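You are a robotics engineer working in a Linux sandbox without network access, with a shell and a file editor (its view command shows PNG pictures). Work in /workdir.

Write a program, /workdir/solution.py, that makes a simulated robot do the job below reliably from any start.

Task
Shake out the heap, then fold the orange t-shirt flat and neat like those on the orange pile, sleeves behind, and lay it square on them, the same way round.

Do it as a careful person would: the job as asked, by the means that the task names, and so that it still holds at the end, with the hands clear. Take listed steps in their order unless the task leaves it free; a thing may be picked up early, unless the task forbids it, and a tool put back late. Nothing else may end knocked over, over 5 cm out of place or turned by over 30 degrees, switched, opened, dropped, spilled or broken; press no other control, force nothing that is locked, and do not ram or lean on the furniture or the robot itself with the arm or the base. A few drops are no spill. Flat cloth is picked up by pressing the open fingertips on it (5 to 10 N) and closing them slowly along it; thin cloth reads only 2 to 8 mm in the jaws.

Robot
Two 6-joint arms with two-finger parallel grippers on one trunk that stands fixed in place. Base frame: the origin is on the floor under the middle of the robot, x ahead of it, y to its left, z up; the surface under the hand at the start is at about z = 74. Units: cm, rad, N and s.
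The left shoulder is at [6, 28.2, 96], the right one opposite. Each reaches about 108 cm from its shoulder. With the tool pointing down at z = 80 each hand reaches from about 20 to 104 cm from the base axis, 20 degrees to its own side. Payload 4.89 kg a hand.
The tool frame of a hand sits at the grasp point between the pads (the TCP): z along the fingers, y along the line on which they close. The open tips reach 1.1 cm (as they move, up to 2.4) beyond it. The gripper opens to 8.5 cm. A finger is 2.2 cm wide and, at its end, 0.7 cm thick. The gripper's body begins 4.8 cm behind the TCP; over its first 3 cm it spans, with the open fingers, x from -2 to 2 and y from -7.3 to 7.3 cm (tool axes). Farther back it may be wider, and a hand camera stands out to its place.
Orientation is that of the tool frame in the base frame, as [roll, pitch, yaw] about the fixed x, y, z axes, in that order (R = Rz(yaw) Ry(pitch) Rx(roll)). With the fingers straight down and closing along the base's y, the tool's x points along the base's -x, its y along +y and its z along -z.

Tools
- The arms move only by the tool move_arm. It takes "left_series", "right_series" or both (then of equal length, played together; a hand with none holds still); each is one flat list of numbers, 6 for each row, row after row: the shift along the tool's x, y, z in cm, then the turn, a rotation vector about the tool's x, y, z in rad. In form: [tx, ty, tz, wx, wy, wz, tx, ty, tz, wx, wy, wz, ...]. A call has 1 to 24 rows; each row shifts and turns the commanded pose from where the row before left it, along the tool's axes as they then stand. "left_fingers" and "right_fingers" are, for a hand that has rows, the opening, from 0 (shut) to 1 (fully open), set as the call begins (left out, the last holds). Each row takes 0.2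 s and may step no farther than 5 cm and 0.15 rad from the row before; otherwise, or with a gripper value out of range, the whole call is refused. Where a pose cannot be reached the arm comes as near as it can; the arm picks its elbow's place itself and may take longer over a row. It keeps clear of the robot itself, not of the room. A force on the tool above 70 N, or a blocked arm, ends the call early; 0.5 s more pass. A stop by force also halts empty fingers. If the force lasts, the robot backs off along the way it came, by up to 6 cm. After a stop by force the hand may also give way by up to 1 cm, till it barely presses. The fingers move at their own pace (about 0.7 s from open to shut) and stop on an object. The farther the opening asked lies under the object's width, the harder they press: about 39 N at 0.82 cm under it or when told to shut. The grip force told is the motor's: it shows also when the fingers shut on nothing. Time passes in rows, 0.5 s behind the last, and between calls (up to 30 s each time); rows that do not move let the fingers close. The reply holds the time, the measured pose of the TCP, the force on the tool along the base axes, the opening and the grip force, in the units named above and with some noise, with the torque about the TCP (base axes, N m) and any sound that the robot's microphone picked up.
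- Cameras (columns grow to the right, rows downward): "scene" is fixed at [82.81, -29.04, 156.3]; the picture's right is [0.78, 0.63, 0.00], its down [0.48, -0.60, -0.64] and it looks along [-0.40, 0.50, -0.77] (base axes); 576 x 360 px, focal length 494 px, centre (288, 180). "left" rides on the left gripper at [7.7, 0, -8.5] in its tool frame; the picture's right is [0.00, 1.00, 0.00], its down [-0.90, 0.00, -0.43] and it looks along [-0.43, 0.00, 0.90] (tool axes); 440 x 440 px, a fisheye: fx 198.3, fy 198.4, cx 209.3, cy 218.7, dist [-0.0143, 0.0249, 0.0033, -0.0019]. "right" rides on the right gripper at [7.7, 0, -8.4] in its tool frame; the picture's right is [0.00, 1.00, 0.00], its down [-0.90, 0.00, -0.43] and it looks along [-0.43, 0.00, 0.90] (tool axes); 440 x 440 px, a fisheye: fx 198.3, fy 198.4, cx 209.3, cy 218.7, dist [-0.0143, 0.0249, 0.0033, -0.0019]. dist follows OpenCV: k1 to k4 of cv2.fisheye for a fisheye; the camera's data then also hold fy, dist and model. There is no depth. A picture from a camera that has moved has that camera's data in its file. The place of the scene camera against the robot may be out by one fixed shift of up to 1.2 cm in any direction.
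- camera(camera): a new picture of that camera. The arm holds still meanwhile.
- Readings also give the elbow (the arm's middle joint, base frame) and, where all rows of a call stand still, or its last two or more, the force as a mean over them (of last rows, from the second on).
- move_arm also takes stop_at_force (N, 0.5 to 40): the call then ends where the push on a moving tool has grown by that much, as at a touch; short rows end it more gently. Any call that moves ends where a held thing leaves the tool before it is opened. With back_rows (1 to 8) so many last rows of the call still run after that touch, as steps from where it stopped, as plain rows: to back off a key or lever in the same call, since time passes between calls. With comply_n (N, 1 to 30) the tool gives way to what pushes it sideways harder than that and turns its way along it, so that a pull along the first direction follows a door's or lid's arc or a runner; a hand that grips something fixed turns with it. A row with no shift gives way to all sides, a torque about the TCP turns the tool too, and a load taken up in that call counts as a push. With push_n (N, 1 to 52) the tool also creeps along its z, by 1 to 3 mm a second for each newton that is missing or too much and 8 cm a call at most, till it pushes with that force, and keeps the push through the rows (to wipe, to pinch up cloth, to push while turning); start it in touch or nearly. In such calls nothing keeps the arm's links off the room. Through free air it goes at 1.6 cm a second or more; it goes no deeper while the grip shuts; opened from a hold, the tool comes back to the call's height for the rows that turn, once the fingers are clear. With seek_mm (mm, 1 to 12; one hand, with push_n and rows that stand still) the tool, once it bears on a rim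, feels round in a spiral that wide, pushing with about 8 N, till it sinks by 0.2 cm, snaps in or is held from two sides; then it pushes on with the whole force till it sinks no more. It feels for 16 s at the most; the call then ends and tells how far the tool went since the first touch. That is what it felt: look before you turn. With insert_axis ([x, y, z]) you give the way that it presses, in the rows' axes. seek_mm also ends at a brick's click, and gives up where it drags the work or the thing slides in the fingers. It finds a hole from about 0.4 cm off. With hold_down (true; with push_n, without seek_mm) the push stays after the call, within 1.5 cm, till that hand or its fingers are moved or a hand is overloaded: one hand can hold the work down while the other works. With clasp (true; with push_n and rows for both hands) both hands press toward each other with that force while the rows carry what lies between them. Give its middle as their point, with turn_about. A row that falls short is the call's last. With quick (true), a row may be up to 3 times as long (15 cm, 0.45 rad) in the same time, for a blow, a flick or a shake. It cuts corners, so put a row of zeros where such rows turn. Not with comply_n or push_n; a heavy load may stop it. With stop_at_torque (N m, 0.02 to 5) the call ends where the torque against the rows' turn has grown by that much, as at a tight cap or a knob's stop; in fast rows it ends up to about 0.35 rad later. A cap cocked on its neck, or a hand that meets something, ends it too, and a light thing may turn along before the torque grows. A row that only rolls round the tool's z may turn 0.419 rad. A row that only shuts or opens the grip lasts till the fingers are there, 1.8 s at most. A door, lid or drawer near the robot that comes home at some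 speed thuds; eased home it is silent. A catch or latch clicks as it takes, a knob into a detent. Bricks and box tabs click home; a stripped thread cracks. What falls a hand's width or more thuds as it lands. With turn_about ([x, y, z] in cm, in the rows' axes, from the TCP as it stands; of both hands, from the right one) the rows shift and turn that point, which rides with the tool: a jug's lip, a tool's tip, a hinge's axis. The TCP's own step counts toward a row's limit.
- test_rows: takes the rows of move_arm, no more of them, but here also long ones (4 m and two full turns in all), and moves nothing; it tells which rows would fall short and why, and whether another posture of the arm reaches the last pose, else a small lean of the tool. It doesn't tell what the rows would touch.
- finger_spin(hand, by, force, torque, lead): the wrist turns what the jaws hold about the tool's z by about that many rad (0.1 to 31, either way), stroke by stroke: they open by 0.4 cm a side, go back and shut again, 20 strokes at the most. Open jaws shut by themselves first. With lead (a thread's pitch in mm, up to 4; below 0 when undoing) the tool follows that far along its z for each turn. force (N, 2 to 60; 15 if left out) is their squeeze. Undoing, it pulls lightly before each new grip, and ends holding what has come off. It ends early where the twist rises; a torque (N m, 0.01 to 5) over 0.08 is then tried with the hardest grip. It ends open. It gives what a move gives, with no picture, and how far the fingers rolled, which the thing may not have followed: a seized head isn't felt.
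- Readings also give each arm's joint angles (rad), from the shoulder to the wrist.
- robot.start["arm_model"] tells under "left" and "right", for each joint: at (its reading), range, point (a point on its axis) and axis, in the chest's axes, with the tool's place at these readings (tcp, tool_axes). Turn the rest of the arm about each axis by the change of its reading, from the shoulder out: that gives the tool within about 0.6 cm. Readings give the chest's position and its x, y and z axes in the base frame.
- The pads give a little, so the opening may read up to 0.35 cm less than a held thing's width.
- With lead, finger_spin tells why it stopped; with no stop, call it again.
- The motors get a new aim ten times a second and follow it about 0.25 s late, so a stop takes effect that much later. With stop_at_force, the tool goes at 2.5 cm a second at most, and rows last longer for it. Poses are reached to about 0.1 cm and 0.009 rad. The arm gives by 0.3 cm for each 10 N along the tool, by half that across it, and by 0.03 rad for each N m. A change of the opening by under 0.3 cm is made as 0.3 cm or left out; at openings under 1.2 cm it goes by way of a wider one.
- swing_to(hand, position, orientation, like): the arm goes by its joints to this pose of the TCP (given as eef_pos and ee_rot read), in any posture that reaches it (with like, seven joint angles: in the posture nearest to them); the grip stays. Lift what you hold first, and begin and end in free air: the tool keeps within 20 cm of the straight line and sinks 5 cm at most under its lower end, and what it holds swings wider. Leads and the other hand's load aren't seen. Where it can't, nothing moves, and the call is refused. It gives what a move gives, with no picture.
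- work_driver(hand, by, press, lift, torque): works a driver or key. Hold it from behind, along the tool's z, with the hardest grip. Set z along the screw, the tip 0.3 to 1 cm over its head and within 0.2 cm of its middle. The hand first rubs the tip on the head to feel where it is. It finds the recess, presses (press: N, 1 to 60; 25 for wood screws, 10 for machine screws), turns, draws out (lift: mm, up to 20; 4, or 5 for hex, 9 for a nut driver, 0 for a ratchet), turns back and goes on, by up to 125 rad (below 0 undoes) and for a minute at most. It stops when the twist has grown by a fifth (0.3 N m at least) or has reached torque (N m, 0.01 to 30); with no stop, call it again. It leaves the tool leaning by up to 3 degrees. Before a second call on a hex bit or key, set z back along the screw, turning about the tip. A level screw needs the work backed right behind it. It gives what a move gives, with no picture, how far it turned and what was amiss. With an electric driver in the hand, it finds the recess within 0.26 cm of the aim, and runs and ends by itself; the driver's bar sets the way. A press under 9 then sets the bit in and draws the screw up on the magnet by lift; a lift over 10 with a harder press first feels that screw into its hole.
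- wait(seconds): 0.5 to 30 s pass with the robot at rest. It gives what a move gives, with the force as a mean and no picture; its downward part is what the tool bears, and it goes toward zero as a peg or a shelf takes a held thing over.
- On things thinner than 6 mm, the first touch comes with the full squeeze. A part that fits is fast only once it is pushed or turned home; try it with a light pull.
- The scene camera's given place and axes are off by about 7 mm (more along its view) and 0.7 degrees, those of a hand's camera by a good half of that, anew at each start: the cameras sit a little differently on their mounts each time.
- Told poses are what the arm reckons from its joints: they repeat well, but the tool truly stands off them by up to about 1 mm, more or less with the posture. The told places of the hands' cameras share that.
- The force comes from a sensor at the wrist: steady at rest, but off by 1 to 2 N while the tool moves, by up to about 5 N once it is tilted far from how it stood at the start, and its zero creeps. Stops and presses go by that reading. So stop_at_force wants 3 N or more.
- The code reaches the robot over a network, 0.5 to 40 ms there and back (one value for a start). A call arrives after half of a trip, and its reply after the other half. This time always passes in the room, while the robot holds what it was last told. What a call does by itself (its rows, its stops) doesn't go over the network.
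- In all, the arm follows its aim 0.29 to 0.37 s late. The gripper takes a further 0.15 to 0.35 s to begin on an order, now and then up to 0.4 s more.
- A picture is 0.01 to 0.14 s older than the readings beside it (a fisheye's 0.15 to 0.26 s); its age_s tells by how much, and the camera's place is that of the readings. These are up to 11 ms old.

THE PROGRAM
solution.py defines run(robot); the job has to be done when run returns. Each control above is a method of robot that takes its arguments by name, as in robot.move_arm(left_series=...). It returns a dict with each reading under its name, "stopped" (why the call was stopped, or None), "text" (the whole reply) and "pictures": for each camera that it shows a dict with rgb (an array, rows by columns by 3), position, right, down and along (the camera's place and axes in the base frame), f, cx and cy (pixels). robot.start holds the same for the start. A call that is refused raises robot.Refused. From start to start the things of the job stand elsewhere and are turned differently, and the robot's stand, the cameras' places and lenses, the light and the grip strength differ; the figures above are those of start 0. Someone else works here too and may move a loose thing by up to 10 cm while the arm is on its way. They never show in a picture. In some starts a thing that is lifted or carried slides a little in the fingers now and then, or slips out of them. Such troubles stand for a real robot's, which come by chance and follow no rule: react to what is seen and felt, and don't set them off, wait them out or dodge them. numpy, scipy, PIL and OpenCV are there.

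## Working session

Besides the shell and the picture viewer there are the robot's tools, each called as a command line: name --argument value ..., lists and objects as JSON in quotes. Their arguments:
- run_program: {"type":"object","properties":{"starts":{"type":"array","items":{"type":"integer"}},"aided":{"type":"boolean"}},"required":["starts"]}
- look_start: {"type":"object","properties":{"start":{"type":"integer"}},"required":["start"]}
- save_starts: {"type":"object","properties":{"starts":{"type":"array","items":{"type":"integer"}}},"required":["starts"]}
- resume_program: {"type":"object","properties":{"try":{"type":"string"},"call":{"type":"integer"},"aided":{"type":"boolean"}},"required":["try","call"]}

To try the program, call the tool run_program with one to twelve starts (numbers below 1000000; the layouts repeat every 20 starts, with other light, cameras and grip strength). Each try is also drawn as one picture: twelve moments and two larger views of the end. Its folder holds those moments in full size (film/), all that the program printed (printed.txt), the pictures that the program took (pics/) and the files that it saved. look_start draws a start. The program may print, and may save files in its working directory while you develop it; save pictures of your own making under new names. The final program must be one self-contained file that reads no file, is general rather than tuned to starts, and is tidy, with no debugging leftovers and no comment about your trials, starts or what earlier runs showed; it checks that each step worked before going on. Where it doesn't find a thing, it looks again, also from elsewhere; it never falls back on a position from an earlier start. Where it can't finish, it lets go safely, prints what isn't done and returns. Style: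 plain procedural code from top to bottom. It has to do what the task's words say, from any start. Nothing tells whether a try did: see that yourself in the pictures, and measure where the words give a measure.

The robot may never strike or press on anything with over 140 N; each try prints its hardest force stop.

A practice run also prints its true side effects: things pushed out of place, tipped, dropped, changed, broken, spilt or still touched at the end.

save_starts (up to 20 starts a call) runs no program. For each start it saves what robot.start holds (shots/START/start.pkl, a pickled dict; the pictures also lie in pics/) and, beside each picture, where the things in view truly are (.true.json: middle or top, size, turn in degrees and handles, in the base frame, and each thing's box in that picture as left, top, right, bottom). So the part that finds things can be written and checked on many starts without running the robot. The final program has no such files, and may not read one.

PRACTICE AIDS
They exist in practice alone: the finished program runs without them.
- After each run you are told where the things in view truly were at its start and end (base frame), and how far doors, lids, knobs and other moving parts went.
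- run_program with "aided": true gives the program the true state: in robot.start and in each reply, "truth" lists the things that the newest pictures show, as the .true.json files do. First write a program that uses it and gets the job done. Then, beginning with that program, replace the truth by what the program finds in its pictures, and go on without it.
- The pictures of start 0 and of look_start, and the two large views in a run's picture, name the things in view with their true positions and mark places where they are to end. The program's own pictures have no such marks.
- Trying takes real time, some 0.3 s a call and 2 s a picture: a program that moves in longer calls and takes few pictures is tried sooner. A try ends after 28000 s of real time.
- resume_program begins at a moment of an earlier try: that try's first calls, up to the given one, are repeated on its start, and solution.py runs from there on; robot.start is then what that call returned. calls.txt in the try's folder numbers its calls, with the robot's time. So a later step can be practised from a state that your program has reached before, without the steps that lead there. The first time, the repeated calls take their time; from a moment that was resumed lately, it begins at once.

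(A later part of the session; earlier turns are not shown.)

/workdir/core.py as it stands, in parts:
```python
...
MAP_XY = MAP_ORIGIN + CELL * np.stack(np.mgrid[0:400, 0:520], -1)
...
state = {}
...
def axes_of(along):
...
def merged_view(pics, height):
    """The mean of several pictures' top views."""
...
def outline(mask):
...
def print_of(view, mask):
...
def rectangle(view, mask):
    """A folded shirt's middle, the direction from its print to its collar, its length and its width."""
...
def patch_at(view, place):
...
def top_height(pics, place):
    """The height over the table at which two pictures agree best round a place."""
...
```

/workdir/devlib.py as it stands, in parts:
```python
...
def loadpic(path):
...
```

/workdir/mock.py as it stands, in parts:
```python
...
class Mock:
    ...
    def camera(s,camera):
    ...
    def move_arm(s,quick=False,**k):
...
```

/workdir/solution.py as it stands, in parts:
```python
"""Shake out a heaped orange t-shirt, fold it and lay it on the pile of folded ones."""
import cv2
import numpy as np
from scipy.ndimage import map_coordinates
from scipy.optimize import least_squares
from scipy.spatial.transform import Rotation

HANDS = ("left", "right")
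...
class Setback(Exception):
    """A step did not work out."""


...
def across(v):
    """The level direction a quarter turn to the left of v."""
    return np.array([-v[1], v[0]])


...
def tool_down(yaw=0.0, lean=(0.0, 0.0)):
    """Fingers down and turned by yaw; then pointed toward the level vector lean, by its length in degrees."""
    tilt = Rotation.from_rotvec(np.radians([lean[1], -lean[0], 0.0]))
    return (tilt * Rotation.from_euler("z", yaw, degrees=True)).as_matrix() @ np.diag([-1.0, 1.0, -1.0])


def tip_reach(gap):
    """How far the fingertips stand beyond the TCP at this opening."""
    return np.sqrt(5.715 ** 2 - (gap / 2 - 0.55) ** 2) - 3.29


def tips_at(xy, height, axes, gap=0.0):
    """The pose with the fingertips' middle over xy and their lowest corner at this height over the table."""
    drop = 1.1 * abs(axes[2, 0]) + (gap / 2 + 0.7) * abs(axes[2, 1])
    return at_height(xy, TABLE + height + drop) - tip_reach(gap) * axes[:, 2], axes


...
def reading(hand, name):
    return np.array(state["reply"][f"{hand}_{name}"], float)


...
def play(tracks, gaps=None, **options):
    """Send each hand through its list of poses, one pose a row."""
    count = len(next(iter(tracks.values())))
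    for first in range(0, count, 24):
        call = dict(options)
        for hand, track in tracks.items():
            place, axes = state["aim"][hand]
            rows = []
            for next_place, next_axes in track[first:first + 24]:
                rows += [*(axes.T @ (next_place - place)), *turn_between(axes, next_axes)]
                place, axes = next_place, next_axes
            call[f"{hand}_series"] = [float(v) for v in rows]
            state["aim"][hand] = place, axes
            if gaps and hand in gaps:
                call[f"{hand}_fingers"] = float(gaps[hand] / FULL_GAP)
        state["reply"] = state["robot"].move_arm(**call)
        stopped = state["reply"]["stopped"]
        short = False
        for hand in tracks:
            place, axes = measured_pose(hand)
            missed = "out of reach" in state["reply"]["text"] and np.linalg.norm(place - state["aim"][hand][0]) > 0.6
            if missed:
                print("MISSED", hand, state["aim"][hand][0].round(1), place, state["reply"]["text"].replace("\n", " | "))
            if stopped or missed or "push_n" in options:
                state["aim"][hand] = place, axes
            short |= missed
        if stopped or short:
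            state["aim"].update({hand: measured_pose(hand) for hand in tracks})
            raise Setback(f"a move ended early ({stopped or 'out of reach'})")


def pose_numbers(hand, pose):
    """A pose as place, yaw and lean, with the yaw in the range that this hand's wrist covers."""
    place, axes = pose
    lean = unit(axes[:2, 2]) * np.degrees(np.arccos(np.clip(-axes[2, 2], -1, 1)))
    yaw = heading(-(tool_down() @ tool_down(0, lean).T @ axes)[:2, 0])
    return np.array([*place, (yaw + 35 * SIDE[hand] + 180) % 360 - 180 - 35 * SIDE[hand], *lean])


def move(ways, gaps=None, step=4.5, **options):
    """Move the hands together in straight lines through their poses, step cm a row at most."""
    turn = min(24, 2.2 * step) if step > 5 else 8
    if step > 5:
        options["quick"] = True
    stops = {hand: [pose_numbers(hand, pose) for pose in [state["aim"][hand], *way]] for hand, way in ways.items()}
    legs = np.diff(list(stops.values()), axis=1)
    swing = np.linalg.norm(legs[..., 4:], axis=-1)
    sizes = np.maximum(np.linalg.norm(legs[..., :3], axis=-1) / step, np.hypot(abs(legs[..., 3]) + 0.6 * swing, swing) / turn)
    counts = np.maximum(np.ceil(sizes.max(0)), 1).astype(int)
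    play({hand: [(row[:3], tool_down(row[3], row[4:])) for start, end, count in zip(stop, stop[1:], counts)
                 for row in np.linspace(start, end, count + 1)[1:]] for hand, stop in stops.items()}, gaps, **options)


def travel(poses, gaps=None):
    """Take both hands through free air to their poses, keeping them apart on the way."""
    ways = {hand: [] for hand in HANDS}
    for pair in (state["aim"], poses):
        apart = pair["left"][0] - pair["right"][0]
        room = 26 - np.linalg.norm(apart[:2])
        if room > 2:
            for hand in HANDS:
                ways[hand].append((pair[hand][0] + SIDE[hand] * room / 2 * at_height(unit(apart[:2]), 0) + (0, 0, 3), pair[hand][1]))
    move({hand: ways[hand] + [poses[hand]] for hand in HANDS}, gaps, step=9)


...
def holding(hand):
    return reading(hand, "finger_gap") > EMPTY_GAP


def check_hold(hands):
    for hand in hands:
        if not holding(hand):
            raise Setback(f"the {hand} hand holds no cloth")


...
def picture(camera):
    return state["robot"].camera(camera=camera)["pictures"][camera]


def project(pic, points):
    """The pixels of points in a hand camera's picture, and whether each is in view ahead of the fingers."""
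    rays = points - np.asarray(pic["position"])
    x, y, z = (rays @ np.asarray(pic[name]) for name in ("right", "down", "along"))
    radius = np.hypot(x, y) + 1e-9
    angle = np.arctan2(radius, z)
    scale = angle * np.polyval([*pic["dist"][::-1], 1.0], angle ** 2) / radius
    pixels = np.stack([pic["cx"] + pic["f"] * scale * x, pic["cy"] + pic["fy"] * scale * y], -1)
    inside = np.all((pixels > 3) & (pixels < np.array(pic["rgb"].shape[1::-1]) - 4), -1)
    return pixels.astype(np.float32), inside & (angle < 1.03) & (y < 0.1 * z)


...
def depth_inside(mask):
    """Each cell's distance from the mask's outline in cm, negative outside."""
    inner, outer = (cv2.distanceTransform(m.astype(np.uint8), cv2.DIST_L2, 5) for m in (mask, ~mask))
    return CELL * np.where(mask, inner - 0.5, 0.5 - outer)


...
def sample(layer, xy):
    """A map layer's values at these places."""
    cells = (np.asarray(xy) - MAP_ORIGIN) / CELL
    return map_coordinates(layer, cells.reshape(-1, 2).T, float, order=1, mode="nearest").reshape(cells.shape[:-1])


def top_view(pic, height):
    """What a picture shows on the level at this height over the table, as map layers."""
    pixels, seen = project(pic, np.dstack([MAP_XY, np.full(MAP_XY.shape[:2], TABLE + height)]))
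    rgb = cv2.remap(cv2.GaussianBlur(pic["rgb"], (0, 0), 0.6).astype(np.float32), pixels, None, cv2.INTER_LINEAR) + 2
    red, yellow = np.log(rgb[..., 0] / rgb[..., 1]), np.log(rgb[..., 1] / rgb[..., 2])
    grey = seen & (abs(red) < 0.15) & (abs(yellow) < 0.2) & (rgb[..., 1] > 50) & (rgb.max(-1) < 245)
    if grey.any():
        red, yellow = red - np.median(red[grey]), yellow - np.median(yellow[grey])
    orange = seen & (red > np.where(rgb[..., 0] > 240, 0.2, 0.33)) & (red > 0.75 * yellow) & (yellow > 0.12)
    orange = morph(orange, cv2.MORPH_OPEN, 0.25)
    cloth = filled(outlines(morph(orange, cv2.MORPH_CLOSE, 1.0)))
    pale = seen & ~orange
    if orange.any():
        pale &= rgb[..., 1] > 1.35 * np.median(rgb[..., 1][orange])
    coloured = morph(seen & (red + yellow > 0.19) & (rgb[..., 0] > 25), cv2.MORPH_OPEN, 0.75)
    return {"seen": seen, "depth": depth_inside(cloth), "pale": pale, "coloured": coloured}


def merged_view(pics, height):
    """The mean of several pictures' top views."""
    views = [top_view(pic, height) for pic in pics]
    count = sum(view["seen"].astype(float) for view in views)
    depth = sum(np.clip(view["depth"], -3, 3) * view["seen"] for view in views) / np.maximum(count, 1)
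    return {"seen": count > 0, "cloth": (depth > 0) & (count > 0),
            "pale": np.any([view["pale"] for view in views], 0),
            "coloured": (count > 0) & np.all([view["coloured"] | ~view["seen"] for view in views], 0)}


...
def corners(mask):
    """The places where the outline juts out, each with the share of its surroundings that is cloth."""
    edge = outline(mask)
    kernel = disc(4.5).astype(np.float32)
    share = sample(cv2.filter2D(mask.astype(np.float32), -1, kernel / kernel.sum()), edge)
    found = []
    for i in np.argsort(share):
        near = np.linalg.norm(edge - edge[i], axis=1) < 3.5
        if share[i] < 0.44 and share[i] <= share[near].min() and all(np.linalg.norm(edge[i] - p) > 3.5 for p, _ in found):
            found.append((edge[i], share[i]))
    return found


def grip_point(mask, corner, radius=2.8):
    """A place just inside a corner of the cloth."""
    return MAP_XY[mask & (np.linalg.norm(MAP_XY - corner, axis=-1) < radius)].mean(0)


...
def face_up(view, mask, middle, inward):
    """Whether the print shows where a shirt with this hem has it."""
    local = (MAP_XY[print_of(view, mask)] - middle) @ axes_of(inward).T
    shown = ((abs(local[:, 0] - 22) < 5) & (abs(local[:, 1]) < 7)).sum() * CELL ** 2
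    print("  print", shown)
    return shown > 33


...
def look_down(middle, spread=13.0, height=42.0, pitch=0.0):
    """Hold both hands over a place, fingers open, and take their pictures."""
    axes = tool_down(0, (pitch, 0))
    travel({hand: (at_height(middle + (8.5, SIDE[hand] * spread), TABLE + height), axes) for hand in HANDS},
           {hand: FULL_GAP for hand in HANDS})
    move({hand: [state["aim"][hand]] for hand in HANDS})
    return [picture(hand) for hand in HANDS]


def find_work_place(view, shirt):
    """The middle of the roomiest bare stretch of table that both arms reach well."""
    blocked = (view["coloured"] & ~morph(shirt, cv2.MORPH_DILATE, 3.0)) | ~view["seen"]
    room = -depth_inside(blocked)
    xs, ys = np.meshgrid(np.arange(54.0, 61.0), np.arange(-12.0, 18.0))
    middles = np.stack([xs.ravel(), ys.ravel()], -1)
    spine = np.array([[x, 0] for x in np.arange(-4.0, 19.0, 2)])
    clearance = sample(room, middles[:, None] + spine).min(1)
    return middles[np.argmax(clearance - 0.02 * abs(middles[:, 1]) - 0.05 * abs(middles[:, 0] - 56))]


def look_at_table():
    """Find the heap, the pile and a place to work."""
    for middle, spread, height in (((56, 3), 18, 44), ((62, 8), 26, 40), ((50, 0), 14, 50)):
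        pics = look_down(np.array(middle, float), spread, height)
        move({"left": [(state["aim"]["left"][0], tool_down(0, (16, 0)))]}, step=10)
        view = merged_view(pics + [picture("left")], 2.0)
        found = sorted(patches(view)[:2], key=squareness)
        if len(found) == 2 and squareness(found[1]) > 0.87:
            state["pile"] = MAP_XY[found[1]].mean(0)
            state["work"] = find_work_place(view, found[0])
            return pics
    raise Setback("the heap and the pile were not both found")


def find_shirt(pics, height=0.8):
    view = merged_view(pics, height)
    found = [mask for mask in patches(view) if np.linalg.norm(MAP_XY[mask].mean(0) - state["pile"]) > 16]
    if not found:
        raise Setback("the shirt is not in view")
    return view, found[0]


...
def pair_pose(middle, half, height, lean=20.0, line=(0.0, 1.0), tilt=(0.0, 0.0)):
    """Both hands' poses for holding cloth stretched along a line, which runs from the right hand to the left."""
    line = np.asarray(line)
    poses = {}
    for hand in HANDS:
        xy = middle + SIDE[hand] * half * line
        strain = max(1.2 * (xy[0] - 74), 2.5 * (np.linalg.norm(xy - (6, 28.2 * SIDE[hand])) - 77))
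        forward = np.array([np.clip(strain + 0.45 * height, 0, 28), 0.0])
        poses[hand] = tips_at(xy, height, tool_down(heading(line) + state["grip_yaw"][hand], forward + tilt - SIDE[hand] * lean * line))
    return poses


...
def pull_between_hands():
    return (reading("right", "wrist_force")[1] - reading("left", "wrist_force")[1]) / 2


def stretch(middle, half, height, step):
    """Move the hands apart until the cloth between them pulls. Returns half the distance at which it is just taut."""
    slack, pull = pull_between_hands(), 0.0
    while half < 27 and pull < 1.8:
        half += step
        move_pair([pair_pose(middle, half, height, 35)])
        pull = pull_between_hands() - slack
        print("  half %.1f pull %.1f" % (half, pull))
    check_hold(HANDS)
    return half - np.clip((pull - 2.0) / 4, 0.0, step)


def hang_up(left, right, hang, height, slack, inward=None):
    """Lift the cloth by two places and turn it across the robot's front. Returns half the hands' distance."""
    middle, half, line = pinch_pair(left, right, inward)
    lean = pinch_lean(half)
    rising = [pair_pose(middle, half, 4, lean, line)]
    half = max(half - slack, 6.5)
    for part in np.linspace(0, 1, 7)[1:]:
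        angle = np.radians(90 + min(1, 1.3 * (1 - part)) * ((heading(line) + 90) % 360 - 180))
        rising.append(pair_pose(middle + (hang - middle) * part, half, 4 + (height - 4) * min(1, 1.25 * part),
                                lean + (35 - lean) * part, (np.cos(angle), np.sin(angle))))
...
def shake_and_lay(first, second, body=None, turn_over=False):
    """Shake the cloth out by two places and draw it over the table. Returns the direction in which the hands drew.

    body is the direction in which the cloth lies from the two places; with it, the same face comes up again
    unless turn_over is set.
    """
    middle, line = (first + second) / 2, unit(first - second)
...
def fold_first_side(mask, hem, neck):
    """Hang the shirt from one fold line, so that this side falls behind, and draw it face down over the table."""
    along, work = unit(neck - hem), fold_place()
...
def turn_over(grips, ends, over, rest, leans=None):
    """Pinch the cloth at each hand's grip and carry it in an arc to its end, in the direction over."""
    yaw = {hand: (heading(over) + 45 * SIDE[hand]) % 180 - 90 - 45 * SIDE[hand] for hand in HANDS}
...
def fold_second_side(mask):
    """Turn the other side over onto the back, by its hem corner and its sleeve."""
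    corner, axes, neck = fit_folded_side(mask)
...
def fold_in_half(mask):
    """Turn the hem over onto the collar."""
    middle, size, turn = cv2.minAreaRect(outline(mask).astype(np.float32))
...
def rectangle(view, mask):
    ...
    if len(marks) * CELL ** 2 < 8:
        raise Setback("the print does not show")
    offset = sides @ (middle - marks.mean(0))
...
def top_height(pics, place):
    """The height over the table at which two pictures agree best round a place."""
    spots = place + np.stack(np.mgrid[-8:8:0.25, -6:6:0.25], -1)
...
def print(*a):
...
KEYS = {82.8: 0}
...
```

```bash
cd /workdir && cp core.py core_v2.py
python3 - <<'E'
import core_v2 as S, glob, numpy as np
from devlib import loadpic
import re
for s in (0,3,4,13,16,12):
    d=f'runs/022_start{s}'; log=open(d+'/log.txt').read()
    S.state['pile']=np.array(list(map(float,re.search(r'pile \[\s*([\d.]+)\s+([\d.]+)',log).groups())))
    L=[loadpic(f) for f in sorted(glob.glob(d+'/pics/*_left.png'))]
    L=[p for p in L if abs(p['position'][1]-S.state['pile'][1])<8.5 and p['position'][0]>60][-4:]
    h0=S.top_height(L[:2],S.state['pile']); v=S.merged_view(L[:2],h0); m=S.patch_at(v,S.state['pile']); c,a,l,w=S.rectangle(v,m)
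    def rep(v,m):
        loc=(S.outline(m)-c)@S.axes_of(a).T; pr=(S.MAP_XY[S.print_of(v,m)]-c)@S.axes_of(a).T
        return np.round([loc[:,0].min(),loc[:,0].max(),loc[:,1].min(),loc[:,1].max()],1), np.round([*np.percentile(pr[:,0],[1,99.5]),np.median(pr[:,1]),len(pr)/16],1)
    print(s,'pile',round(h0,1),*rep(v,m))
    h1=S.top_height(L[2:],S.state['pile'])
    for h in (h1,h0+1):
        v=S.merged_view(L[2:],h); m=S.patch_at(v,S.state['pile']); print('   ',round(h,1),*rep(v,m))
E
```

```text
0 pile 3.4 [-10.6  10.6  -8.9   8.9] [-9.6 -1.6  0.1 52.6]
    7.8 [-11.1  10.6  -9.1   8.6] [-8.6  0.9  0.6 56.4]
    4.4 [-10.9  13.6 -10.4   9.4] [-9.3  2.8  0.6 89.2]
3 pile 4.0 [-10.7  10.7  -9.1   9.1] [-9.6 -1.5  0.2 51.9]
    8.4 [-12.7   6.2  -8.6   9.3] [-11.1  -2.3   0.7  52.6]
    5.0 [-12.    9.6 -10.2  10. ] [-10.   -0.2   0.2  82.9]
4 pile 3.8 [-10.8  10.8  -9.1   9.1] [-9.8 -1.5  0.2 51.9]
    7.8 [-11.9   8.9  -9.7   8.4] [-10.7  -2.2  -0.5  53.1]
    4.8 [-11.2  11.4 -10.6   9.4] [-10.1  -0.5  -0.5  79.6]
13 pile 3.6 [-10.6  10.6  -9.1   9.1] [-9.6 -1.6  0.1 50.4]
    8.2 [-12.    6.8  -8.8   9. ] [-9.8 -0.3  0.4 55.8]
    4.6 [-11.7   9.7 -10.3   9.9] [-9.2  1.5  0.  87. ]
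16 pile 3.8 [-10.6  10.6  -9.1   9.1] [-9.6 -1.5  0.2 50.9]
    8.2 [-11.8   8.   -9.    8.8] [-10.3  -0.9   0.4  55.1]
    4.8 [-10.8  11.4 -10.3   9.5] [-9.8  1.2  0.1 86.2]
12 pile 3.6 [-10.7  10.7  -9.    9. ] [-9.7 -1.7 -0.1 52.7]
    8.4 [-11.4   7.8  -8.4   9.2] [-9.6 -0.4  1.7 55.7]
    4.6 [-10.7  11.4  -9.8  10.3] [-8.5  1.9  1.6 91.6]
```

```bash
cd /workdir && cat > core.py <<'E'
"""Shake out a heaped orange t-shirt, fold it and lay it on the pile of folded ones.

The shirt is shaken and drawn over the table until it lies flat and face up. It is hung from
one fold line and laid face down, the other side and then the hem are turned over, and the
packet is drawn onto the pile. The hand cameras check each step; after a setback the shirt is
shaken out anew.
"""
from contextlib import suppress
from itertools import combinations

import cv2
import numpy as np
from scipy.ndimage import map_coordinates
from scipy.optimize import least_squares
from scipy.spatial.transform import Rotation

HANDS = ("left", "right")
SIDE = {"left": 1, "right": -1}
SHOULDER = {"left": np.array([6.0, 28.2]), "right": np.array([6.0, -28.2])}
TABLE = 74.0
FULL_GAP, CLOTH_GAP, ONE_LAYER_GAP, EMPTY_GAP = 8.5, 2.0, 0.265, 0.08
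TIME_LIMIT, MOST_SETBACKS = 1300.0, 20

# The top-down map of the table: its first cell, its cell size and its cells' places.
MAP_ORIGIN = np.array([12.0, -55.0])
CELL = 0.25
MAP_XY = MAP_ORIGIN + CELL * np.stack(np.mgrid[0:400, 0:520], -1)

# The spread-out shirt, measured from the middle of its hem: toward the neck, and sideways.
HALF_WIDTH = 15.7
NECK = np.array([[41.3, 0.0]] + [[u, side * v] for side in (-1, 1)
                                 for u, v in ((41.4, 2.0), (41.9, 3.7), (42.5, 5.0), (41.5, 6.3), (40.6, 7.5))])
HEM_FOLD, SHOULDER_FOLD = 8.8, 9.8
PACKET_LENGTH = 23.0

state = {}


class Setback(Exception):
    """A step did not work out."""


def require(condition, trouble):
    if not condition:
        raise Setback(trouble)


# ---------------------------------------------------------------- geometry

def unit(v):
    return np.asarray(v, float) / (np.linalg.norm(v) + 1e-9)


def distance(a, b):
    return np.linalg.norm(np.subtract(a, b), axis=-1)


def across(v):
    """The level direction a quarter turn to the left of v."""
    return np.array([-v[1], v[0]])


def axes_of(along):
    return np.array([along, across(along)])


def heading(v):
    return np.degrees(np.arctan2(v[1], v[0]))


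def direction(degrees):
    return np.array([np.cos(np.radians(degrees)), np.sin(np.radians(degrees))])


def at_height(xy, height):
    return np.array([xy[0], xy[1], TABLE + height])


def tool_down(yaw=0.0, lean=(0.0, 0.0)):
    """Fingers down and turned by yaw; then pointed toward the level vector lean, by its length in degrees."""
    tilt = Rotation.from_rotvec(np.radians([lean[1], -lean[0], 0.0]))
    return (tilt * Rotation.from_euler("z", yaw, degrees=True)).as_matrix() @ np.diag([-1.0, 1.0, -1.0])


def tip_reach(gap):
    """How far the fingertips stand beyond the TCP at this opening."""
    return np.sqrt(5.715 ** 2 - (gap / 2 - 0.55) ** 2) - 3.29


def tips_at(xy, height, axes, gap=0.0):
    """The pose with the fingertips' middle over xy and their lowest corner at this height over the table."""
    drop = 1.1 * abs(axes[2, 0]) + (gap / 2 + 0.7) * abs(axes[2, 1])
    return at_height(xy, height + drop) - tip_reach(gap) * axes[:, 2], axes


def reach_lean(hand, xy, height):
    """The forward lean of the fingers that lets the arm reach a far or high place."""
    strain = max(1.2 * (xy[0] - 74), 2.5 * (distance(xy, SHOULDER[hand]) - 77))
    return np.array([np.clip(strain + 0.45 * height, 0, 28), 0.0])


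# ---------------------------------------------------------------- motion

def reading(hand, name):
    return np.array(state["reply"][f"{hand}_{name}"], float)


def measured_pose(hand):
    return reading(hand, "eef_pos"), Rotation.from_euler("xyz", reading(hand, "ee_rot")).as_matrix()


def play(tracks, gaps=None, **options):
    """Send each hand through its list of poses, one pose a row."""
    robot, aim = state["robot"], state["aim"]
    for first in range(0, len(next(iter(tracks.values()))), 24):
        call, ends = dict(options), {}
        for hand, track in tracks.items():
            poses = [aim[hand], *track[first:first + 24]]
            call[f"{hand}_series"] = [
                float(v) for (place, axes), (next_place, next_axes) in zip(poses, poses[1:])
                for v in (*(axes.T @ (next_place - place)), *Rotation.from_matrix(axes.T @ next_axes).as_rotvec())]
            if gaps and hand in gaps:
                call[f"{hand}_fingers"] = float(gaps[hand] / FULL_GAP)
            ends[hand] = poses[-1]
        try:
            state["reply"] = robot.move_arm(**call)
        except robot.Refused as refusal:
            raise Setback(f"a move was refused ({refusal})")
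        stopped = state["reply"]["stopped"]
        short = "out of reach" in state["reply"]["text"] and any(
            distance(reading(hand, "eef_pos"), ends[hand][0]) > 0.6 for hand in tracks)
        aim.update({hand: measured_pose(hand) for hand in tracks} if stopped or short or "push_n" in options else ends)
        if stopped and "stop_at_force" in options:
            return
        require(not stopped and not short, f"a move ended early ({stopped or 'out of reach'})")


def pose_numbers(hand, pose):
    """A pose as place, yaw and lean, with the yaw in the range that this hand's wrist covers."""
    place, axes = pose
    lean = unit(axes[:2, 2]) * np.degrees(np.arccos(np.clip(-axes[2, 2], -1, 1)))
    yaw = heading(-(tool_down() @ tool_down(0, lean).T @ axes)[:2, 0])
    return np.array([*place, (yaw + 35 * SIDE[hand] + 180) % 360 - 180 - 35 * SIDE[hand], *lean])


def move(ways, gaps=None, step=4.5, **options):
    """Move the hands together in straight lines through their poses, step cm a row at most."""
    turn = min(24, 2.2 * step) if step > 5 else 8
    if step > 5:
        options["quick"] = True
    stops = {hand: [pose_numbers(hand, pose) for pose in [state["aim"][hand], *way]] for hand, way in ways.items()}
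    legs = np.diff(list(stops.values()), axis=1)
    swing = np.linalg.norm(legs[..., 4:], axis=-1)
    sizes = np.maximum(np.linalg.norm(legs[..., :3], axis=-1) / step,
                       np.hypot(abs(legs[..., 3]) + 0.6 * swing, swing) / turn)
    counts = np.maximum(np.ceil(sizes.max(0)), 1).astype(int)
    play({hand: [(row[:3], tool_down(row[3], row[4:])) for start, end, count in zip(stop, stop[1:], counts)
                 for row in np.linspace(start, end, count + 1)[1:]] for hand, stop in stops.items()}, gaps, **options)


def travel(poses, gaps=None):
    """Take both hands through free air to their poses, keeping them apart on the way."""
    ways = {hand: [] for hand in HANDS}
    for pair in (state["aim"], poses):
        apart = (pair["left"][0] - pair["right"][0])[:2]
        lacking = 26 - np.linalg.norm(apart)
        if lacking > 2:
            for hand in HANDS:
                ways[hand].append((pair[hand][0] + (*(SIDE[hand] * lacking / 2 * unit(apart)), 3), pair[hand][1]))
    move({hand: ways[hand] + [poses[hand]] for hand in HANDS}, gaps, step=9)


def shifted(hand, shift):
    place, axes = state["aim"][hand]
    return place + shift, axes


def parked(hand):
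    """A pose high on the hand's own side, out of the other one's way."""
    return at_height((50, state["work"][1] + 42 * SIDE[hand]), 40), tool_down()


def other(hand):
    return HANDS[hand == "left"]


def set_fingers(hands, gap, **options):
    play({hand: [state["aim"][hand]] for hand in hands}, {hand: gap for hand in hands}, **options)


def holding(hand):
    return EMPTY_GAP < reading(hand, "finger_gap") < CLOTH_GAP


def check_hold(hands):
    for hand in hands:
        require(holding(hand), f"the {hand} hand holds no cloth")


def pinch(grips, gap, least=EMPTY_GAP):
    """Press the open fingertips on the cloth and close them along it.

    Each hand's grip is a place, the tool's axes and a step into the cloth; a hand that reads
    less than least tries once more, that much farther in.
    """
    travel({hand: tips_at(xy, 12, axes, gap) for hand, (xy, axes, _) in grips.items()}, {hand: gap for hand in grips})
    for second_try in (False, True):
        move({hand: [tips_at(xy, height, axes, gap) for height in (1.8, 0.4)] for hand, (xy, axes, _) in grips.items()})
        set_fingers(grips, 0, push_n=6)
        grips = {hand: (xy + deeper, axes, deeper) for hand, (xy, axes, deeper) in grips.items()
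                 if reading(hand, "finger_gap") < least}
        if second_try or not grips:
            break
        gap += 1
        set_fingers(grips, gap)
        move({hand: [shifted(hand, (0, 0, 3))] for hand in grips})
    check_hold(HANDS)


# ---------------------------------------------------------------- vision

def picture(camera):
    return state["robot"].camera(camera=camera)["pictures"][camera]


def project(pic, points):
    """The pixels of points in a hand camera's picture, and whether each is in view ahead of the fingers."""
    rays = points - np.asarray(pic["position"])
    x, y, z = (rays @ np.asarray(pic[name]) for name in ("right", "down", "along"))
    radius = np.hypot(x, y) + 1e-9
    angle = np.arctan2(radius, z)
    scale = angle * np.polyval([*pic["dist"][::-1], 1.0], angle ** 2) / radius
    pixels = np.stack([pic["cx"] + pic["f"] * scale * x, pic["cy"] + pic["fy"] * scale * y], -1)
    inside = np.all((pixels > 3) & (pixels < np.array(pic["rgb"].shape[1::-1]) - 4), -1)
    return pixels.astype(np.float32), inside & (angle < 1.03) & (y < 0.1 * z)


def level_points(xy, height):
    return np.dstack([xy, np.full(xy.shape[:2], TABLE + height)])


def disc(radius):
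    size = 2 * int(round(radius / CELL)) + 1
    return cv2.getStructuringElement(cv2.MORPH_ELLIPSE, (size, size))


def morph(mask, operation, radius):
    return cv2.morphologyEx(mask.astype(np.uint8), operation, disc(radius)) > 0


def depth_inside(mask):
    """Each cell's distance from the mask's outline in cm, negative outside."""
    inner, outer = (cv2.distanceTransform(m.astype(np.uint8), cv2.DIST_L2, 5) for m in (mask, ~mask))
    return CELL * np.where(mask, inner - 0.5, 0.5 - outer)


def contours(mask):
    return cv2.findContours(mask.astype(np.uint8), cv2.RETR_EXTERNAL, cv2.CHAIN_APPROX_NONE)[0]


def filled(shapes):
    return cv2.drawContours(np.zeros(MAP_XY.shape[:2], np.uint8), shapes, -1, 1, cv2.FILLED) > 0


def outline(mask):
    return MAP_ORIGIN + CELL * max(contours(mask), key=len)[:, 0, ::-1]


def sample(layer, xy):
    """A map layer's values at these places."""
    cells = (np.asarray(xy) - MAP_ORIGIN) / CELL
    return map_coordinates(layer, cells.reshape(-1, 2).T, float, order=1, mode="nearest").reshape(cells.shape[:-1])


def top_view(pic, height):
    """What a picture shows on the level at this height over the table, as map layers."""
    pixels, seen = project(pic, level_points(MAP_XY, height))
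    rgb = cv2.remap(cv2.GaussianBlur(pic["rgb"], (0, 0), 0.6).astype(np.float32), pixels, None, cv2.INTER_LINEAR) + 2
    red, yellow = np.log(rgb[..., 0] / rgb[..., 1]), np.log(rgb[..., 1] / rgb[..., 2])
    grey = seen & (abs(red) < 0.15) & (abs(yellow) < 0.2) & (rgb[..., 1] > 50) & (rgb.max(-1) < 245)
    if grey.any():
        red, yellow = red - np.median(red[grey]), yellow - np.median(yellow[grey])
    orange = seen & (red > np.where(rgb[..., 0] > 240, 0.2, 0.33)) & (red > 0.75 * yellow) & (yellow > 0.12)
    orange = morph(orange, cv2.MORPH_OPEN, 0.25)
    cloth = filled(contours(morph(orange, cv2.MORPH_CLOSE, 1.0)))
    pale = seen & ~orange
    if orange.any():
        pale &= rgb[..., 1] > 1.35 * np.median(rgb[..., 1][orange])
    coloured = morph(seen & (red + yellow > 0.19) & (rgb[..., 0] > 25), cv2.MORPH_OPEN, 0.75)
    return {"seen": seen, "depth": depth_inside(cloth), "pale": pale, "coloured": coloured}


def merged_view(pics, height):
    """The mean of several pictures' top views."""
    views = [top_view(pic, height) for pic in pics]
    seen = np.any([view["seen"] for view in views], 0)
    return {"seen": seen,
            "cloth": sum(np.clip(view["depth"], -3, 3) * view["seen"] for view in views) > 0,
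            "pale": np.any([view["pale"] for view in views], 0),
            "coloured": seen & np.all([view["coloured"] | ~view["seen"] for view in views], 0)}


def patches(cloth):
    """The separate pieces of a mask of cloth, largest first."""
    found = sorted(contours(cloth), key=cv2.contourArea, reverse=True)
    return [filled([contour]) for contour in found if cv2.contourArea(contour) * CELL ** 2 > 80]


def bounding_box(mask):
    """The middle, the two axes and the two sizes of the smallest rectangle round a mask."""
    middle, size, turn = cv2.minAreaRect(outline(mask).astype(np.float32))
    return np.array(middle), axes_of(direction(turn)), np.array(size) + CELL


def squareness(mask):
    return cv2.contourArea(cv2.convexHull(outline(mask).astype(np.float32))) / bounding_box(mask)[2].prod()


def corners(mask):
    """The places where the outline juts out, each with the share of its surroundings that is cloth."""
    edge = outline(mask)
    kernel = disc(4.5).astype(np.float32)
    share = sample(cv2.filter2D(mask.astype(np.float32), -1, kernel / kernel.sum()), edge)
    found = []
    for i in np.argsort(share):
        sharpest = share[i] <= share[distance(edge, edge[i]) < 3.5].min()
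        if share[i] < 0.44 and sharpest and all(distance(edge[i], p) > 3.5 for p, _ in found):
            found.append((edge[i], share[i]))
    return found


def grip_point(mask, corner, radius=2.8):
    """A place just inside a corner of the cloth."""
    return MAP_XY[mask & (distance(MAP_XY, corner) < radius)].mean(0)


def print_places(view, mask):
    """The places at which the pale print shows on a piece of cloth."""
    hull = filled([cv2.convexHull(max(contours(mask), key=len))])
    return MAP_XY[view["pale"] & morph(hull, cv2.MORPH_ERODE, 1.0)]


def fit_outline(mask, shape, guesses):
    """The numbers for which the places shape(numbers) lie best on the outline, and their mean misfit."""
    depth = depth_inside(mask)
    fits = [least_squares(lambda p: sample(depth, shape(p)), guess, loss="soft_l1", f_scale=0.3) for guess in guesses]
    best = min(fits, key=lambda fit: fit.cost)
    return best.x, abs(best.fun).mean()


def fit_neck(mask, hem, axes, offset):
    """How far the neck lies from its place on a flat shirt, along and across; and the misfit."""
    return fit_outline(mask, lambda p: hem + (NECK + p) @ axes, [[0.1, offset + v] for v in (-2.3, 0.1, 2.3)])


def top_height(pics, place):
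    """The height over the table at which two pictures agree best round a place."""
    spots = place + np.stack(np.mgrid[-8:8:0.25, -6:6:0.25], -1)

    def likeness(height):
        shots = [cv2.remap(pic["rgb"][..., 1].astype(np.float32), project(pic, level_points(spots, height))[0],
                           None, cv2.INTER_LINEAR).ravel() for pic in pics]
        return np.corrcoef(*shots)[0, 1]

    return max(np.arange(1.0, 14.0, 0.2), key=likeness)


# ---------------------------------------------------------------- looking round

def look_down(middle, height, spread=13.0):
    """Hold both hands over a place, fingers open, and take their pictures."""
    travel({hand: (at_height(np.add(middle, (8.5, SIDE[hand] * spread)), height), tool_down()) for hand in HANDS},
           {hand: FULL_GAP for hand in HANDS})
    move({hand: [state["aim"][hand]] for hand in HANDS})
    return [picture(hand) for hand in HANDS]


def surveys():
    """Sets of pictures of the whole table, from one place after another."""
    for middle, height, spread in (((56, 3), 44, 18), ((62, 8), 40, 26), ((50, 0), 50, 14)):
        pics = look_down(middle, height, spread)
        move({"left": [(state["aim"]["left"][0], tool_down(0, (16, 0)))]}, step=10)
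        yield pics + [picture("left")]


def find_work_place(room):
    """The middle of the roomiest bare stretch of table that both arms reach well."""
    middles = np.array([[x, y] for x in np.arange(54.0, 61.0) for y in np.arange(-12.0, 18.0)])
    spine = np.array([[x, 0] for x in np.arange(-4.0, 19.0, 2)])
    clearance = sample(room, middles[:, None] + spine).min(1)
    return middles[np.argmax(clearance - 0.02 * abs(middles[:, 1]) - 0.05 * abs(middles[:, 0] - 56))]


def look_at_table():
    """Find the heap, the pile and a place to work. Returns the view and the heap's mask."""
    for pics in surveys():
        view = merged_view(pics, 2.0)
        found = sorted(patches(view["cloth"])[:2], key=squareness)
        if len(found) == 2 and squareness(found[1]) > 0.86:
            heap, pile = found
            taken = (view["coloured"] & ~morph(heap, cv2.MORPH_DILATE, 3.0)) | ~view["seen"]
            state["room"] = -depth_inside(taken)
            state["work"] = find_work_place(state["room"])
            state["pile"], state["by_pile"] = MAP_XY[pile].mean(0), morph(pile, cv2.MORPH_DILATE, 2.0)
            return shirt_in(pics)
    raise Setback("the heap and the pile were not both found")


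def shirt_in(pics, level=0.8):
    """The pictures' view, and the mask of the largest piece of cloth beside the pile."""
    view = merged_view(pics, level)
    found = patches(view["cloth"] & ~state["by_pile"])
    require(found, "the shirt is not in view")
    return view, found[0]


def look_at_shirt(middle, height, level=0.8):
    return shirt_in(look_down(middle, height), level)


def search_shirt():
    """Look for the shirt all over the table, and on the pile."""
    for pics in surveys():
        with suppress(Setback):
            return shirt_in(pics)
        if "pile_height" in state:
            pics = look_at_pile()
            height = top_height(pics, state["pile"])
            if height > state["pile_height"] + 1.5:
                view = merged_view(pics, height)
                return view, pile_in(view)
    raise Setback("the shirt was not found")


def look_at_pile():
    """Two pictures of the pile from the left hand."""
    pics = []
    for side in (-7, 7):
        spot = min(state["pile"][0] - 7, 80), state["pile"][1] + side
        move({"left": [(at_height(spot, 31), tool_down(0, (18, 0)))], "right": [parked("right")]},
             {"left": FULL_GAP}, step=10)
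        move({"left": [state["aim"]["left"]]})
        pics.append(picture("left"))
    return pics


def pile_in(view):
    found = patches(view["cloth"])
    require(found, "the pile is not in view")
    return min(found, key=lambda mask: distance(MAP_XY[mask].mean(0), state["pile"]))


# ---------------------------------------------------------------- hanging cloth from both hands

def pair_pose(middle, half, height, lean, line=(0.0, 1.0), tilt=0.0):
    """Both hands' poses for holding cloth stretched along a line, which runs from the right hand to the left."""
    line, poses = np.asarray(line), {}
    for hand in HANDS:
        xy = middle + SIDE[hand] * half * line
        pointing = reach_lean(hand, xy, height) + (tilt, 0) - SIDE[hand] * lean * line
        poses[hand] = tips_at(xy, height, tool_down(heading(line) + state["grip_yaw"][hand], pointing))
    return poses


def move_pair(poses, **options):
    move({hand: [pose[hand] for pose in poses] for hand in HANDS}, **options)


def hang_up(left, right, hang, height, slack, deeper, least=EMPTY_GAP, lengthwise=False):
    """Lift the cloth by two places and turn it across the robot's front. Returns half the hands' distance.

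    The fingers close across the line between the places, or lengthwise.
    """
    middle, line, half = (left + right) / 2, unit(left - right), distance(left, right) / 2
    state["grip_yaw"] = {hand: -90 if lengthwise else yaw + 180 * (direction(heading(line) + yaw)[0] < -0.6)
                         for hand, yaw in zip(HANDS, (180, 0))}
    lean = 20 if half < 13 else 8
    poses = pair_pose(middle, half, 0, 0 if lengthwise else lean, line)
    pinch({hand: (xy, poses[hand][1], deeper - SIDE[hand] * 0.5 * line) for hand, xy in zip(HANDS, (left, right))},
          4.2, least)
    rising = [pair_pose(middle, half, 4, lean, line)]
    half, turn = max(half - slack, 6.5), (heading(line) + 90) % 360 - 180
    for part in np.linspace(0, 1, 7)[1:]:
        rising.append(pair_pose(middle + (hang - middle) * part, half, 4 + (height - 4) * min(1, 1.25 * part),
                                lean + (35 - lean) * part, direction(90 + min(1, 1.3 * (1 - part)) * turn)))
    move_pair(rising, step=6)
    check_hold(HANDS)
    return half


def pull_between_hands():
    return (reading("right", "wrist_force")[1] - reading("left", "wrist_force")[1]) / 2


def stretch(hang, half, height, step):
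    """Move the hands apart until the cloth between them pulls. Returns half the distance at which it is just taut."""
    slack, pull = pull_between_hands(), 0.0
    while half < 27 and pull < 1.8:
        half += step
        move_pair([pair_pose(hang, half, height, 35)])
        check_hold(HANDS)
        pull = pull_between_hands() - slack
    return half - np.clip((pull - 2.0) / 4, 0.0, step)


def shake(hang, half, height):
    flicks = [pair_pose(hang + (x, 0), half - 0.4, height + z, 35) for x, z in ((3, 7), (3, 7), (-3, -4), (-3, -4))]
    move_pair(flicks * 2 + [pair_pose(hang, half, height, 35)], step=14.5)
    check_hold(HANDS)


def let_go(middle, half, gap):
    check_hold(HANDS)
    set_fingers(HANDS, gap)
    move_pair([pair_pose(middle, half + 1, 11, 10)], step=9)


# ---------------------------------------------------------------- moving cloth with one hand

def draw_in(hand):
    """Lift the cloth that one hand holds clear of everything and draw it over the work place."""
    place, work = state["aim"][hand][0], state["work"]

    def pose(xy, height):
        return tips_at(xy, height, tool_down(0, reach_lean(hand, xy, height)))

    far = place[0] > 70
    clear = [pose(place[:2], 25), pose((70, work[1]), 44)] if far else [pose(place[:2], 50)]
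    move({hand: clear + [pose(work - (18, 0), 54)], other(hand): [parked(other(hand))] * (len(clear) + 1)}, step=6)
    move({hand: [pose(work - (20, 0), 44), pose(work + (17, 0), 5)]})
    set_fingers([hand], 4.2)
    move({hand: [shifted(hand, (0, 0, 12))]})


def fetch(mask):
    """Pinch the cloth with one hand where there is most room, at whatever height it lies, and draw it in."""
    spots = MAP_XY[mask]
    merit = np.clip(state["room"][mask], 0, 8) - abs(depth_inside(mask)[mask] - 3) - 0.1 * distance(spots, state["work"])
    spot = spots[np.argmax(merit)]
    hand = "left" if spot[1] > 0 else "right"
    axes = tool_down(0, reach_lean(hand, spot, 0))
    travel({hand: tips_at(spot, 15, axes, 4.2), other(hand): parked(other(hand))}, {hand: 4.2})
    move({hand: [tips_at(spot, 0.3, axes, 4.2)]}, stop_at_force=4)
    set_fingers([hand], 0, push_n=6)
    check_hold([hand])
    draw_in(hand)


def free_hands():
    """Lay down whatever the hands still hold, and take them up and apart."""
    keeper = [hand for hand in HANDS if holding(hand)][:1]
    for hands in ([hand for hand in HANDS if hand not in keeper], keeper):
        for hand in hands:
            if hand in keeper:
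                with suppress(Setback):
                    draw_in(hand)
            with suppress(Setback):
                set_fingers([hand], 4.2)
            for shift in ((0, 0, 6), (0, 6 * SIDE[hand], 6)):
                with suppress(Setback):
                    move({hand: [shifted(hand, shift)]})


# ---------------------------------------------------------------- shaking out

def hands_for(first, second):
    """The two places as those of the left and the right hand, or None if the hands cannot take both."""
    if distance(first, second) < 14 or sample(state["room"], [first, second]).min() < 4.5:
        return None
    options = []
    for pair in ((first, second), (second, first)):
        grips = dict(zip(HANDS, pair))
        if all(distance(grips[hand], SHOULDER[hand]) < 89 and grips[hand][0] < 88 for hand in HANDS):
            options.append((min(-SIDE[hand] * across(unit(grips[hand] - SHOULDER[hand])) @ (grips[other(hand)] - grips[hand])
                                for hand in HANDS), pair))
    clearance, pair = max(options, key=lambda option: option[0], default=(0, None))
    return pair if clearance > 7 else None


def find_hem(mask):
    """A straight end of the hem's width between square corners: those corners and the direction into the cloth."""
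    depth = depth_inside(mask)
    shape = np.array([[0, v] for v in np.linspace(-14, 14, 11)]
                     + [[u, side * HALF_WIDTH] for u in np.linspace(1.5, 16, 6) for side in (-1, 1)])
    best, hem = 1.3, None
    for (p, _), (q, _) in combinations(corners(mask), 2):
        for inward in (across(unit(p - q)), across(unit(q - p))):
            misfit = abs(sample(depth, (p + q) / 2 + shape @ axes_of(inward))).mean()
            if 26 < distance(p, q) < 35 and misfit < best:
                best, hem = misfit, (p, q, inward)
    return hem


def face_up(view, mask, middle, inward):
    """Whether the print shows where a shirt with this hem has it."""
    local = (print_places(view, mask) - middle) @ axes_of(inward).T
    return ((abs(local[:, 0] - 21.5) < 5.5) & (abs(local[:, 1]) < 7)).sum() * CELL ** 2 > 33


def fit_flat_shirt(mask, middle, inward):
    """The middle of the hem and the direction to the neck if the shirt lies at its full length, else None."""
    def hem_shape(p):
        shape = [[0, v] for v in np.linspace(-13, 13, 11)] + [[u, side * p[3]] for u in range(2, 20, 3) for side in (-1, 1)]
        return p[:2] + shape @ axes_of(direction(np.degrees(p[2])))

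    fit, hem_misfit = fit_outline(mask, hem_shape, [[*middle, np.radians(heading(inward)), HALF_WIDTH]])
    axes = axes_of(direction(np.degrees(fit[2])))
    shift, neck_misfit = fit_neck(mask, fit[:2], axes, 0.0)
    if hem_misfit < 0.7 and neck_misfit < 0.45 and abs(shift[0]) < 2.3 and abs(shift[1]) < 3.5:
        return fit[:2], unit((NECK[0] + shift) @ axes)
    return None


def choose_grips(mask, candidates, drawn):
    """The corners to lift crumpled cloth by: far apart or, once it has been drawn out, its tail and one next to it."""
    def merit(pair):
        (p, a), (q, b) = pair
        if drawn is None:
            return distance(p, q) - 15 * (a + b)
        trailing = max(-p @ drawn - 25 * a, -q @ drawn - 25 * b)
        return 3 * trailing - abs(distance(p, q) - 32) / 3 - 25 * (a + b) - 0.1 * (p + q) @ drawn

    for (p, _), (q, _) in sorted(combinations(candidates, 2), key=merit, reverse=True):
        grips = hands_for(grip_point(mask, p), grip_point(mask, q))
        if grips:
            return grips
    return None


def shake_and_lay(left, right, inward=None, turn_over=False):
    """Shake the cloth out by two places and draw it over the table. Returns the direction in which the hands drew.

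    With inward, the direction in which the body lies from its hem, the same face comes up again
    unless turn_over is set.
    """
    work = state["work"]
    if inward is None:
        ahead = np.array([1.0, 0.0])
        half = stretch(work - 6 * ahead, hang_up(left, right, work - 6 * ahead, 50, 1.0, np.zeros(2)), 50, 1.7)
    else:
        ahead = np.array([np.sign(inward @ across(left - right)) * (-1 if turn_over else 1), 0.0])
        half = stretch(work - 6 * ahead, hang_up(left, right, work - 6 * ahead, 50, 0.2, inward, ONE_LAYER_GAP, LENGTHWISE), 50, 0.9)
    shake(work - 6 * ahead, half, 50)
    move_pair([pair_pose(work + x * ahead, half, height, lean)
               for x, height, lean in ((-24, 47, 30), (-19, 39, 28), *RELEASE)])
    let_go(work + 21.5 * ahead, half, 4.5)
    return ahead


def spread_out(view, mask):
    """Shake and lay the shirt until it lies flat and face up, pointing toward the robot or away from it."""
    drawn, hem_lifts = None, 0
    while state["reply"]["time"] < TIME_LIMIT:
        hem, candidates, grips = find_hem(mask), corners(mask), None
        if hem:
            p, q, inward = hem
            face = face_up(view, mask, (p + q) / 2, inward)
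            flat = face and hem_lifts and abs(inward[0]) > 0.9 and fit_flat_shirt(mask, (p + q) / 2, inward)
            if flat:
                return mask, *flat
            if hem_lifts < 2:
                grips = hands_for(*(grip_point(mask, a) + HEM_INSET[0] * inward + HEM_INSET[1] * unit(b - a) for a, b in ((p, q), (q, p))))
            else:
                candidates, drawn = [corner for corner in candidates if (corner[0] - p) @ inward > 15], None
        if grips:
            drawn, hem_lifts = shake_and_lay(*grips, inward, not face), hem_lifts + 1
        else:
            grips, hem_lifts = choose_grips(mask, candidates, drawn), 0
            drawn = shake_and_lay(*grips) if grips else fetch(mask)
        view, mask = look_at_shirt(state["work"], 42)
    raise Setback("the shirt would not lie flat in time")


# ---------------------------------------------------------------- folding

def fold_place():
    return np.array([54.0, state["work"][1]])


def fold_first_side(mask, hem, along):
    """Hang the shirt from one fold line, so that this side falls behind, and draw it face down over the table."""
    work, axes = fold_place(), axes_of(along)
    local = (outline(mask) - hem) @ axes.T
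    top = local[abs(local[:, 1] - SHOULDER_FOLD) < 0.5, 0].max()
    left, right = hem + np.array([[1.6, HEM_FOLD], [top - 1.6, SHOULDER_FOLD]]) @ axes
    half = stretch(work + (6, 0), hang_up(left, right, work + (6, 0), 40, 0.2, np.zeros(2)), 40, 0.7)
    shake(work + (6, 0), half, 40)
    move_pair([pair_pose(work + (x, 0), half, height, lean, tilt=tilt)
               for x, height, lean, tilt in ((20, 37, 28, 0), (16, 30, 25, 0), (-9, 5, 15, 8), (-13, 1.2, 10, 12))], step=3.5)
    let_go(work - (14.5, 0), half, 3.5)


def measure_folded_side():
    """Check the first fold. Returns the shirt's mask, the fold's end at the hem, its axes and its distance from the neck."""
    _, mask = look_at_shirt(fold_place(), 38)
    edge = outline(mask)
    shape = np.array([[u, 0] for u in range(3, 37, 3)] + [[0, w] for w in range(3, 22, 3)])
    fit, fold_misfit = fit_outline(mask, lambda p: p[:2] + shape @ axes_of(direction(np.degrees(p[2]) - 90)),
                                   [[np.percentile(edge[:, 0], 10), np.percentile(edge[:, 1], 92), 0.01]])
    corner, axes = fit[:2], axes_of(direction(np.degrees(fit[2]) - 90))
    shift, neck_misfit = fit_neck(mask, corner, axes, 9.3)
    require(fold_misfit < 0.35 and neck_misfit < 0.55 and -1 < shift[0] < 2.8 and 7.8 < shift[1] < 10.8,
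            "the first side is not folded straight")
    return mask, corner, axes, shift[1]


def turn_over(grips, ends, over, rest, leans=None):
    """Pinch the cloth at each hand's grip and carry it in an arc to its end, in the direction over."""
    def axes(hand, part):
        yaw = (heading(over) + 45 * SIDE[hand]) % 180 - 90 - 45 * SIDE[hand]
        return tool_down(yaw, -30 * part * over + (leans[hand] if leans else 0))

    pinch({hand: (grips[hand], axes(hand, 0), 0.7 * over) for hand in HANDS}, 3.6)
    ways = {}
    for hand in HANDS:
        span = ends[hand] - grips[hand]
        ways[hand] = [tips_at(grips[hand] + span * (1 - np.cos(np.pi * part)) / 2,
                              0.4 + (rest[hand] - 0.4) * part + 0.3 * np.linalg.norm(span) * np.sin(np.pi * part),
                              axes(hand, part)) for part in np.linspace(0, 1, 13)[1:]]
    move(ways, step=3.5)
    check_hold(HANDS)
    set_fingers(HANDS, 3.0)
    move({hand: [shifted(hand, (*(1.5 * over), 3)), tips_at(ends[hand] + 2 * over, 13, axes(hand, 0.3))] for hand in HANDS})


def fold_second_side(mask, corner, axes, neck):
    """Turn the other side over onto the back, by its hem corner and its sleeve."""
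    local = (outline(mask) - corner) @ axes.T
    hem_edge = np.percentile(local[local[:, 0] < 6, 1], 90)
    tip = local[np.argmax(local @ (0.5, 1))]
    require(21.5 < hem_edge < 26.5 and tip[1] > 27, "the second side does not lie spread out")
    sleeve = (grip_point(mask, corner + tip @ axes, 3.2) - corner) @ axes.T
    places = {"left": np.array([1.8, hem_edge - 1.0]), "right": sleeve}
    widths = {"left": np.clip(2 * (hem_edge - HALF_WIDTH), 16.0, 17.0), "right": np.clip(2 * neck, 17.8, 19.0)}
    roundness = {"left": 3.0, "right": 2.0}
    turn_over({hand: corner + place @ axes for hand, place in places.items()},
              {hand: corner + (u, 2 * widths[hand] + roundness[hand] - w) @ axes for hand, (u, w) in places.items()},
              -axes[1], {"left": 2.0, "right": SLEEVE_REST})


def measure_strip():
    """Check that both sides lie on the back. Returns the strip's mask, its middle and the direction to its collar."""
    _, mask = look_at_shirt(fold_place() - (5, 0), 36, 1.2)
    middle, sides, size = bounding_box(mask)
    require(42 < size.max() < 46 and 17 < size.min() < 20.5, "the sides are not folded to the pile's width")
    along = sides[np.argmax(size)]
    return mask, middle, -np.sign(along[1]) * along


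def fold_in_half(mask, middle, along):
    """Turn the hem over onto the collar."""
    axes = axes_of(along)
    local = (outline(mask) - middle) @ axes.T
    top, hem = local[:, 0].max(), np.median(local[(local[:, 0] < 0) & (abs(local[:, 1]) < 6), 0])
    low, high = np.percentile(local[local[:, 0] < hem + 5, 1], [8, 92])
    chest = np.percentile(local[abs(local[:, 0] - top + 9) < 4, 1], [10, 90]).mean()
    start, half = hem + 2.6, (high - low) / 2 - 2.4
    end = 2 * (top - PACKET_LENGTH) - start - 2.5
    far = {hand: SIDE[hand] * (1 if middle[1] > 7 else -1) for hand in HANDS}
    turn_over({hand: middle + (start, (low + high) / 2 + far[hand] * half) @ axes for hand in HANDS},
              {hand: middle + (end, chest + far[hand] * half) @ axes for hand in HANDS}, along,
              {"left": 3.5, "right": 3.5}, {hand: (10 - 15 * far[hand]) * axes[1] for hand in HANDS})


def measure_packet(along):
    """Check the folded shirt. Returns the middle of its fold edge and the direction from there to its collar."""
    _, mask = look_at_shirt(fold_place() - (5, 10), 32, 2.5)
    edge = outline(mask)

    def packet_shape(p):
        shape = [[0, v] for v in np.linspace(-7, 7, 8)] + [[u, side * p[3]] for u in range(2, 19, 2) for side in (-1, 1)]
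        return p[:2] + shape @ axes_of(direction(np.degrees(p[2])))

    guess = np.percentile(edge @ along, 5) * along + np.percentile(edge @ across(along), [10, 90]).mean() * across(along)
    fit, misfit = fit_outline(mask, packet_shape, [[*guess, np.radians(heading(along)), 9.2]])
    along = direction(np.degrees(fit[2]))
    length, extent = abs((edge - fit[:2]) @ axes_of(along).T).max(0)
    require(misfit < 0.45 and 19.5 < length < 24 and 16.8 < 2 * fit[3] < 20.5 and extent < fit[3] + 1.2,
            "the folded shirt is not square")
    return fit[:2], along


# ---------------------------------------------------------------- the pile

def print_tip(view, mask, axes):
    """The place of the print's upper end on a folded shirt with these axes."""
    local = print_places(view, mask) @ axes.T
    require(len(local) * CELL ** 2 > 8, "the print does not show")
    return np.array([np.percentile(local[:, 0], 99.5), np.median(local[:, 1])]) @ axes


def measure_pile():
    """The pile's middle, its axes (toward its collar, and sideways), its size along these and its print's tip."""
    pics = look_at_pile()
    height = top_height(pics, state["pile"])
    view = merged_view(pics, height)
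    mask = pile_in(view)
    middle, sides, size = bounding_box(mask)
    marks = print_places(view, mask)
    require(len(marks) * CELL ** 2 > 8 and squareness(mask) > 0.86, "the pile was not made out")
    offset = sides @ (middle - marks.mean(0))
    long = int(np.argmax(abs(offset)))
    axes = axes_of(sides[long] * np.sign(offset[long]))
    state["pile"], state["by_pile"], state["pile_height"] = middle, morph(mask, cv2.MORPH_DILATE, 2.0), height
    return middle, axes, size[[long, 1 - long]], print_tip(view, mask, axes)


def take_packet(edge, along):
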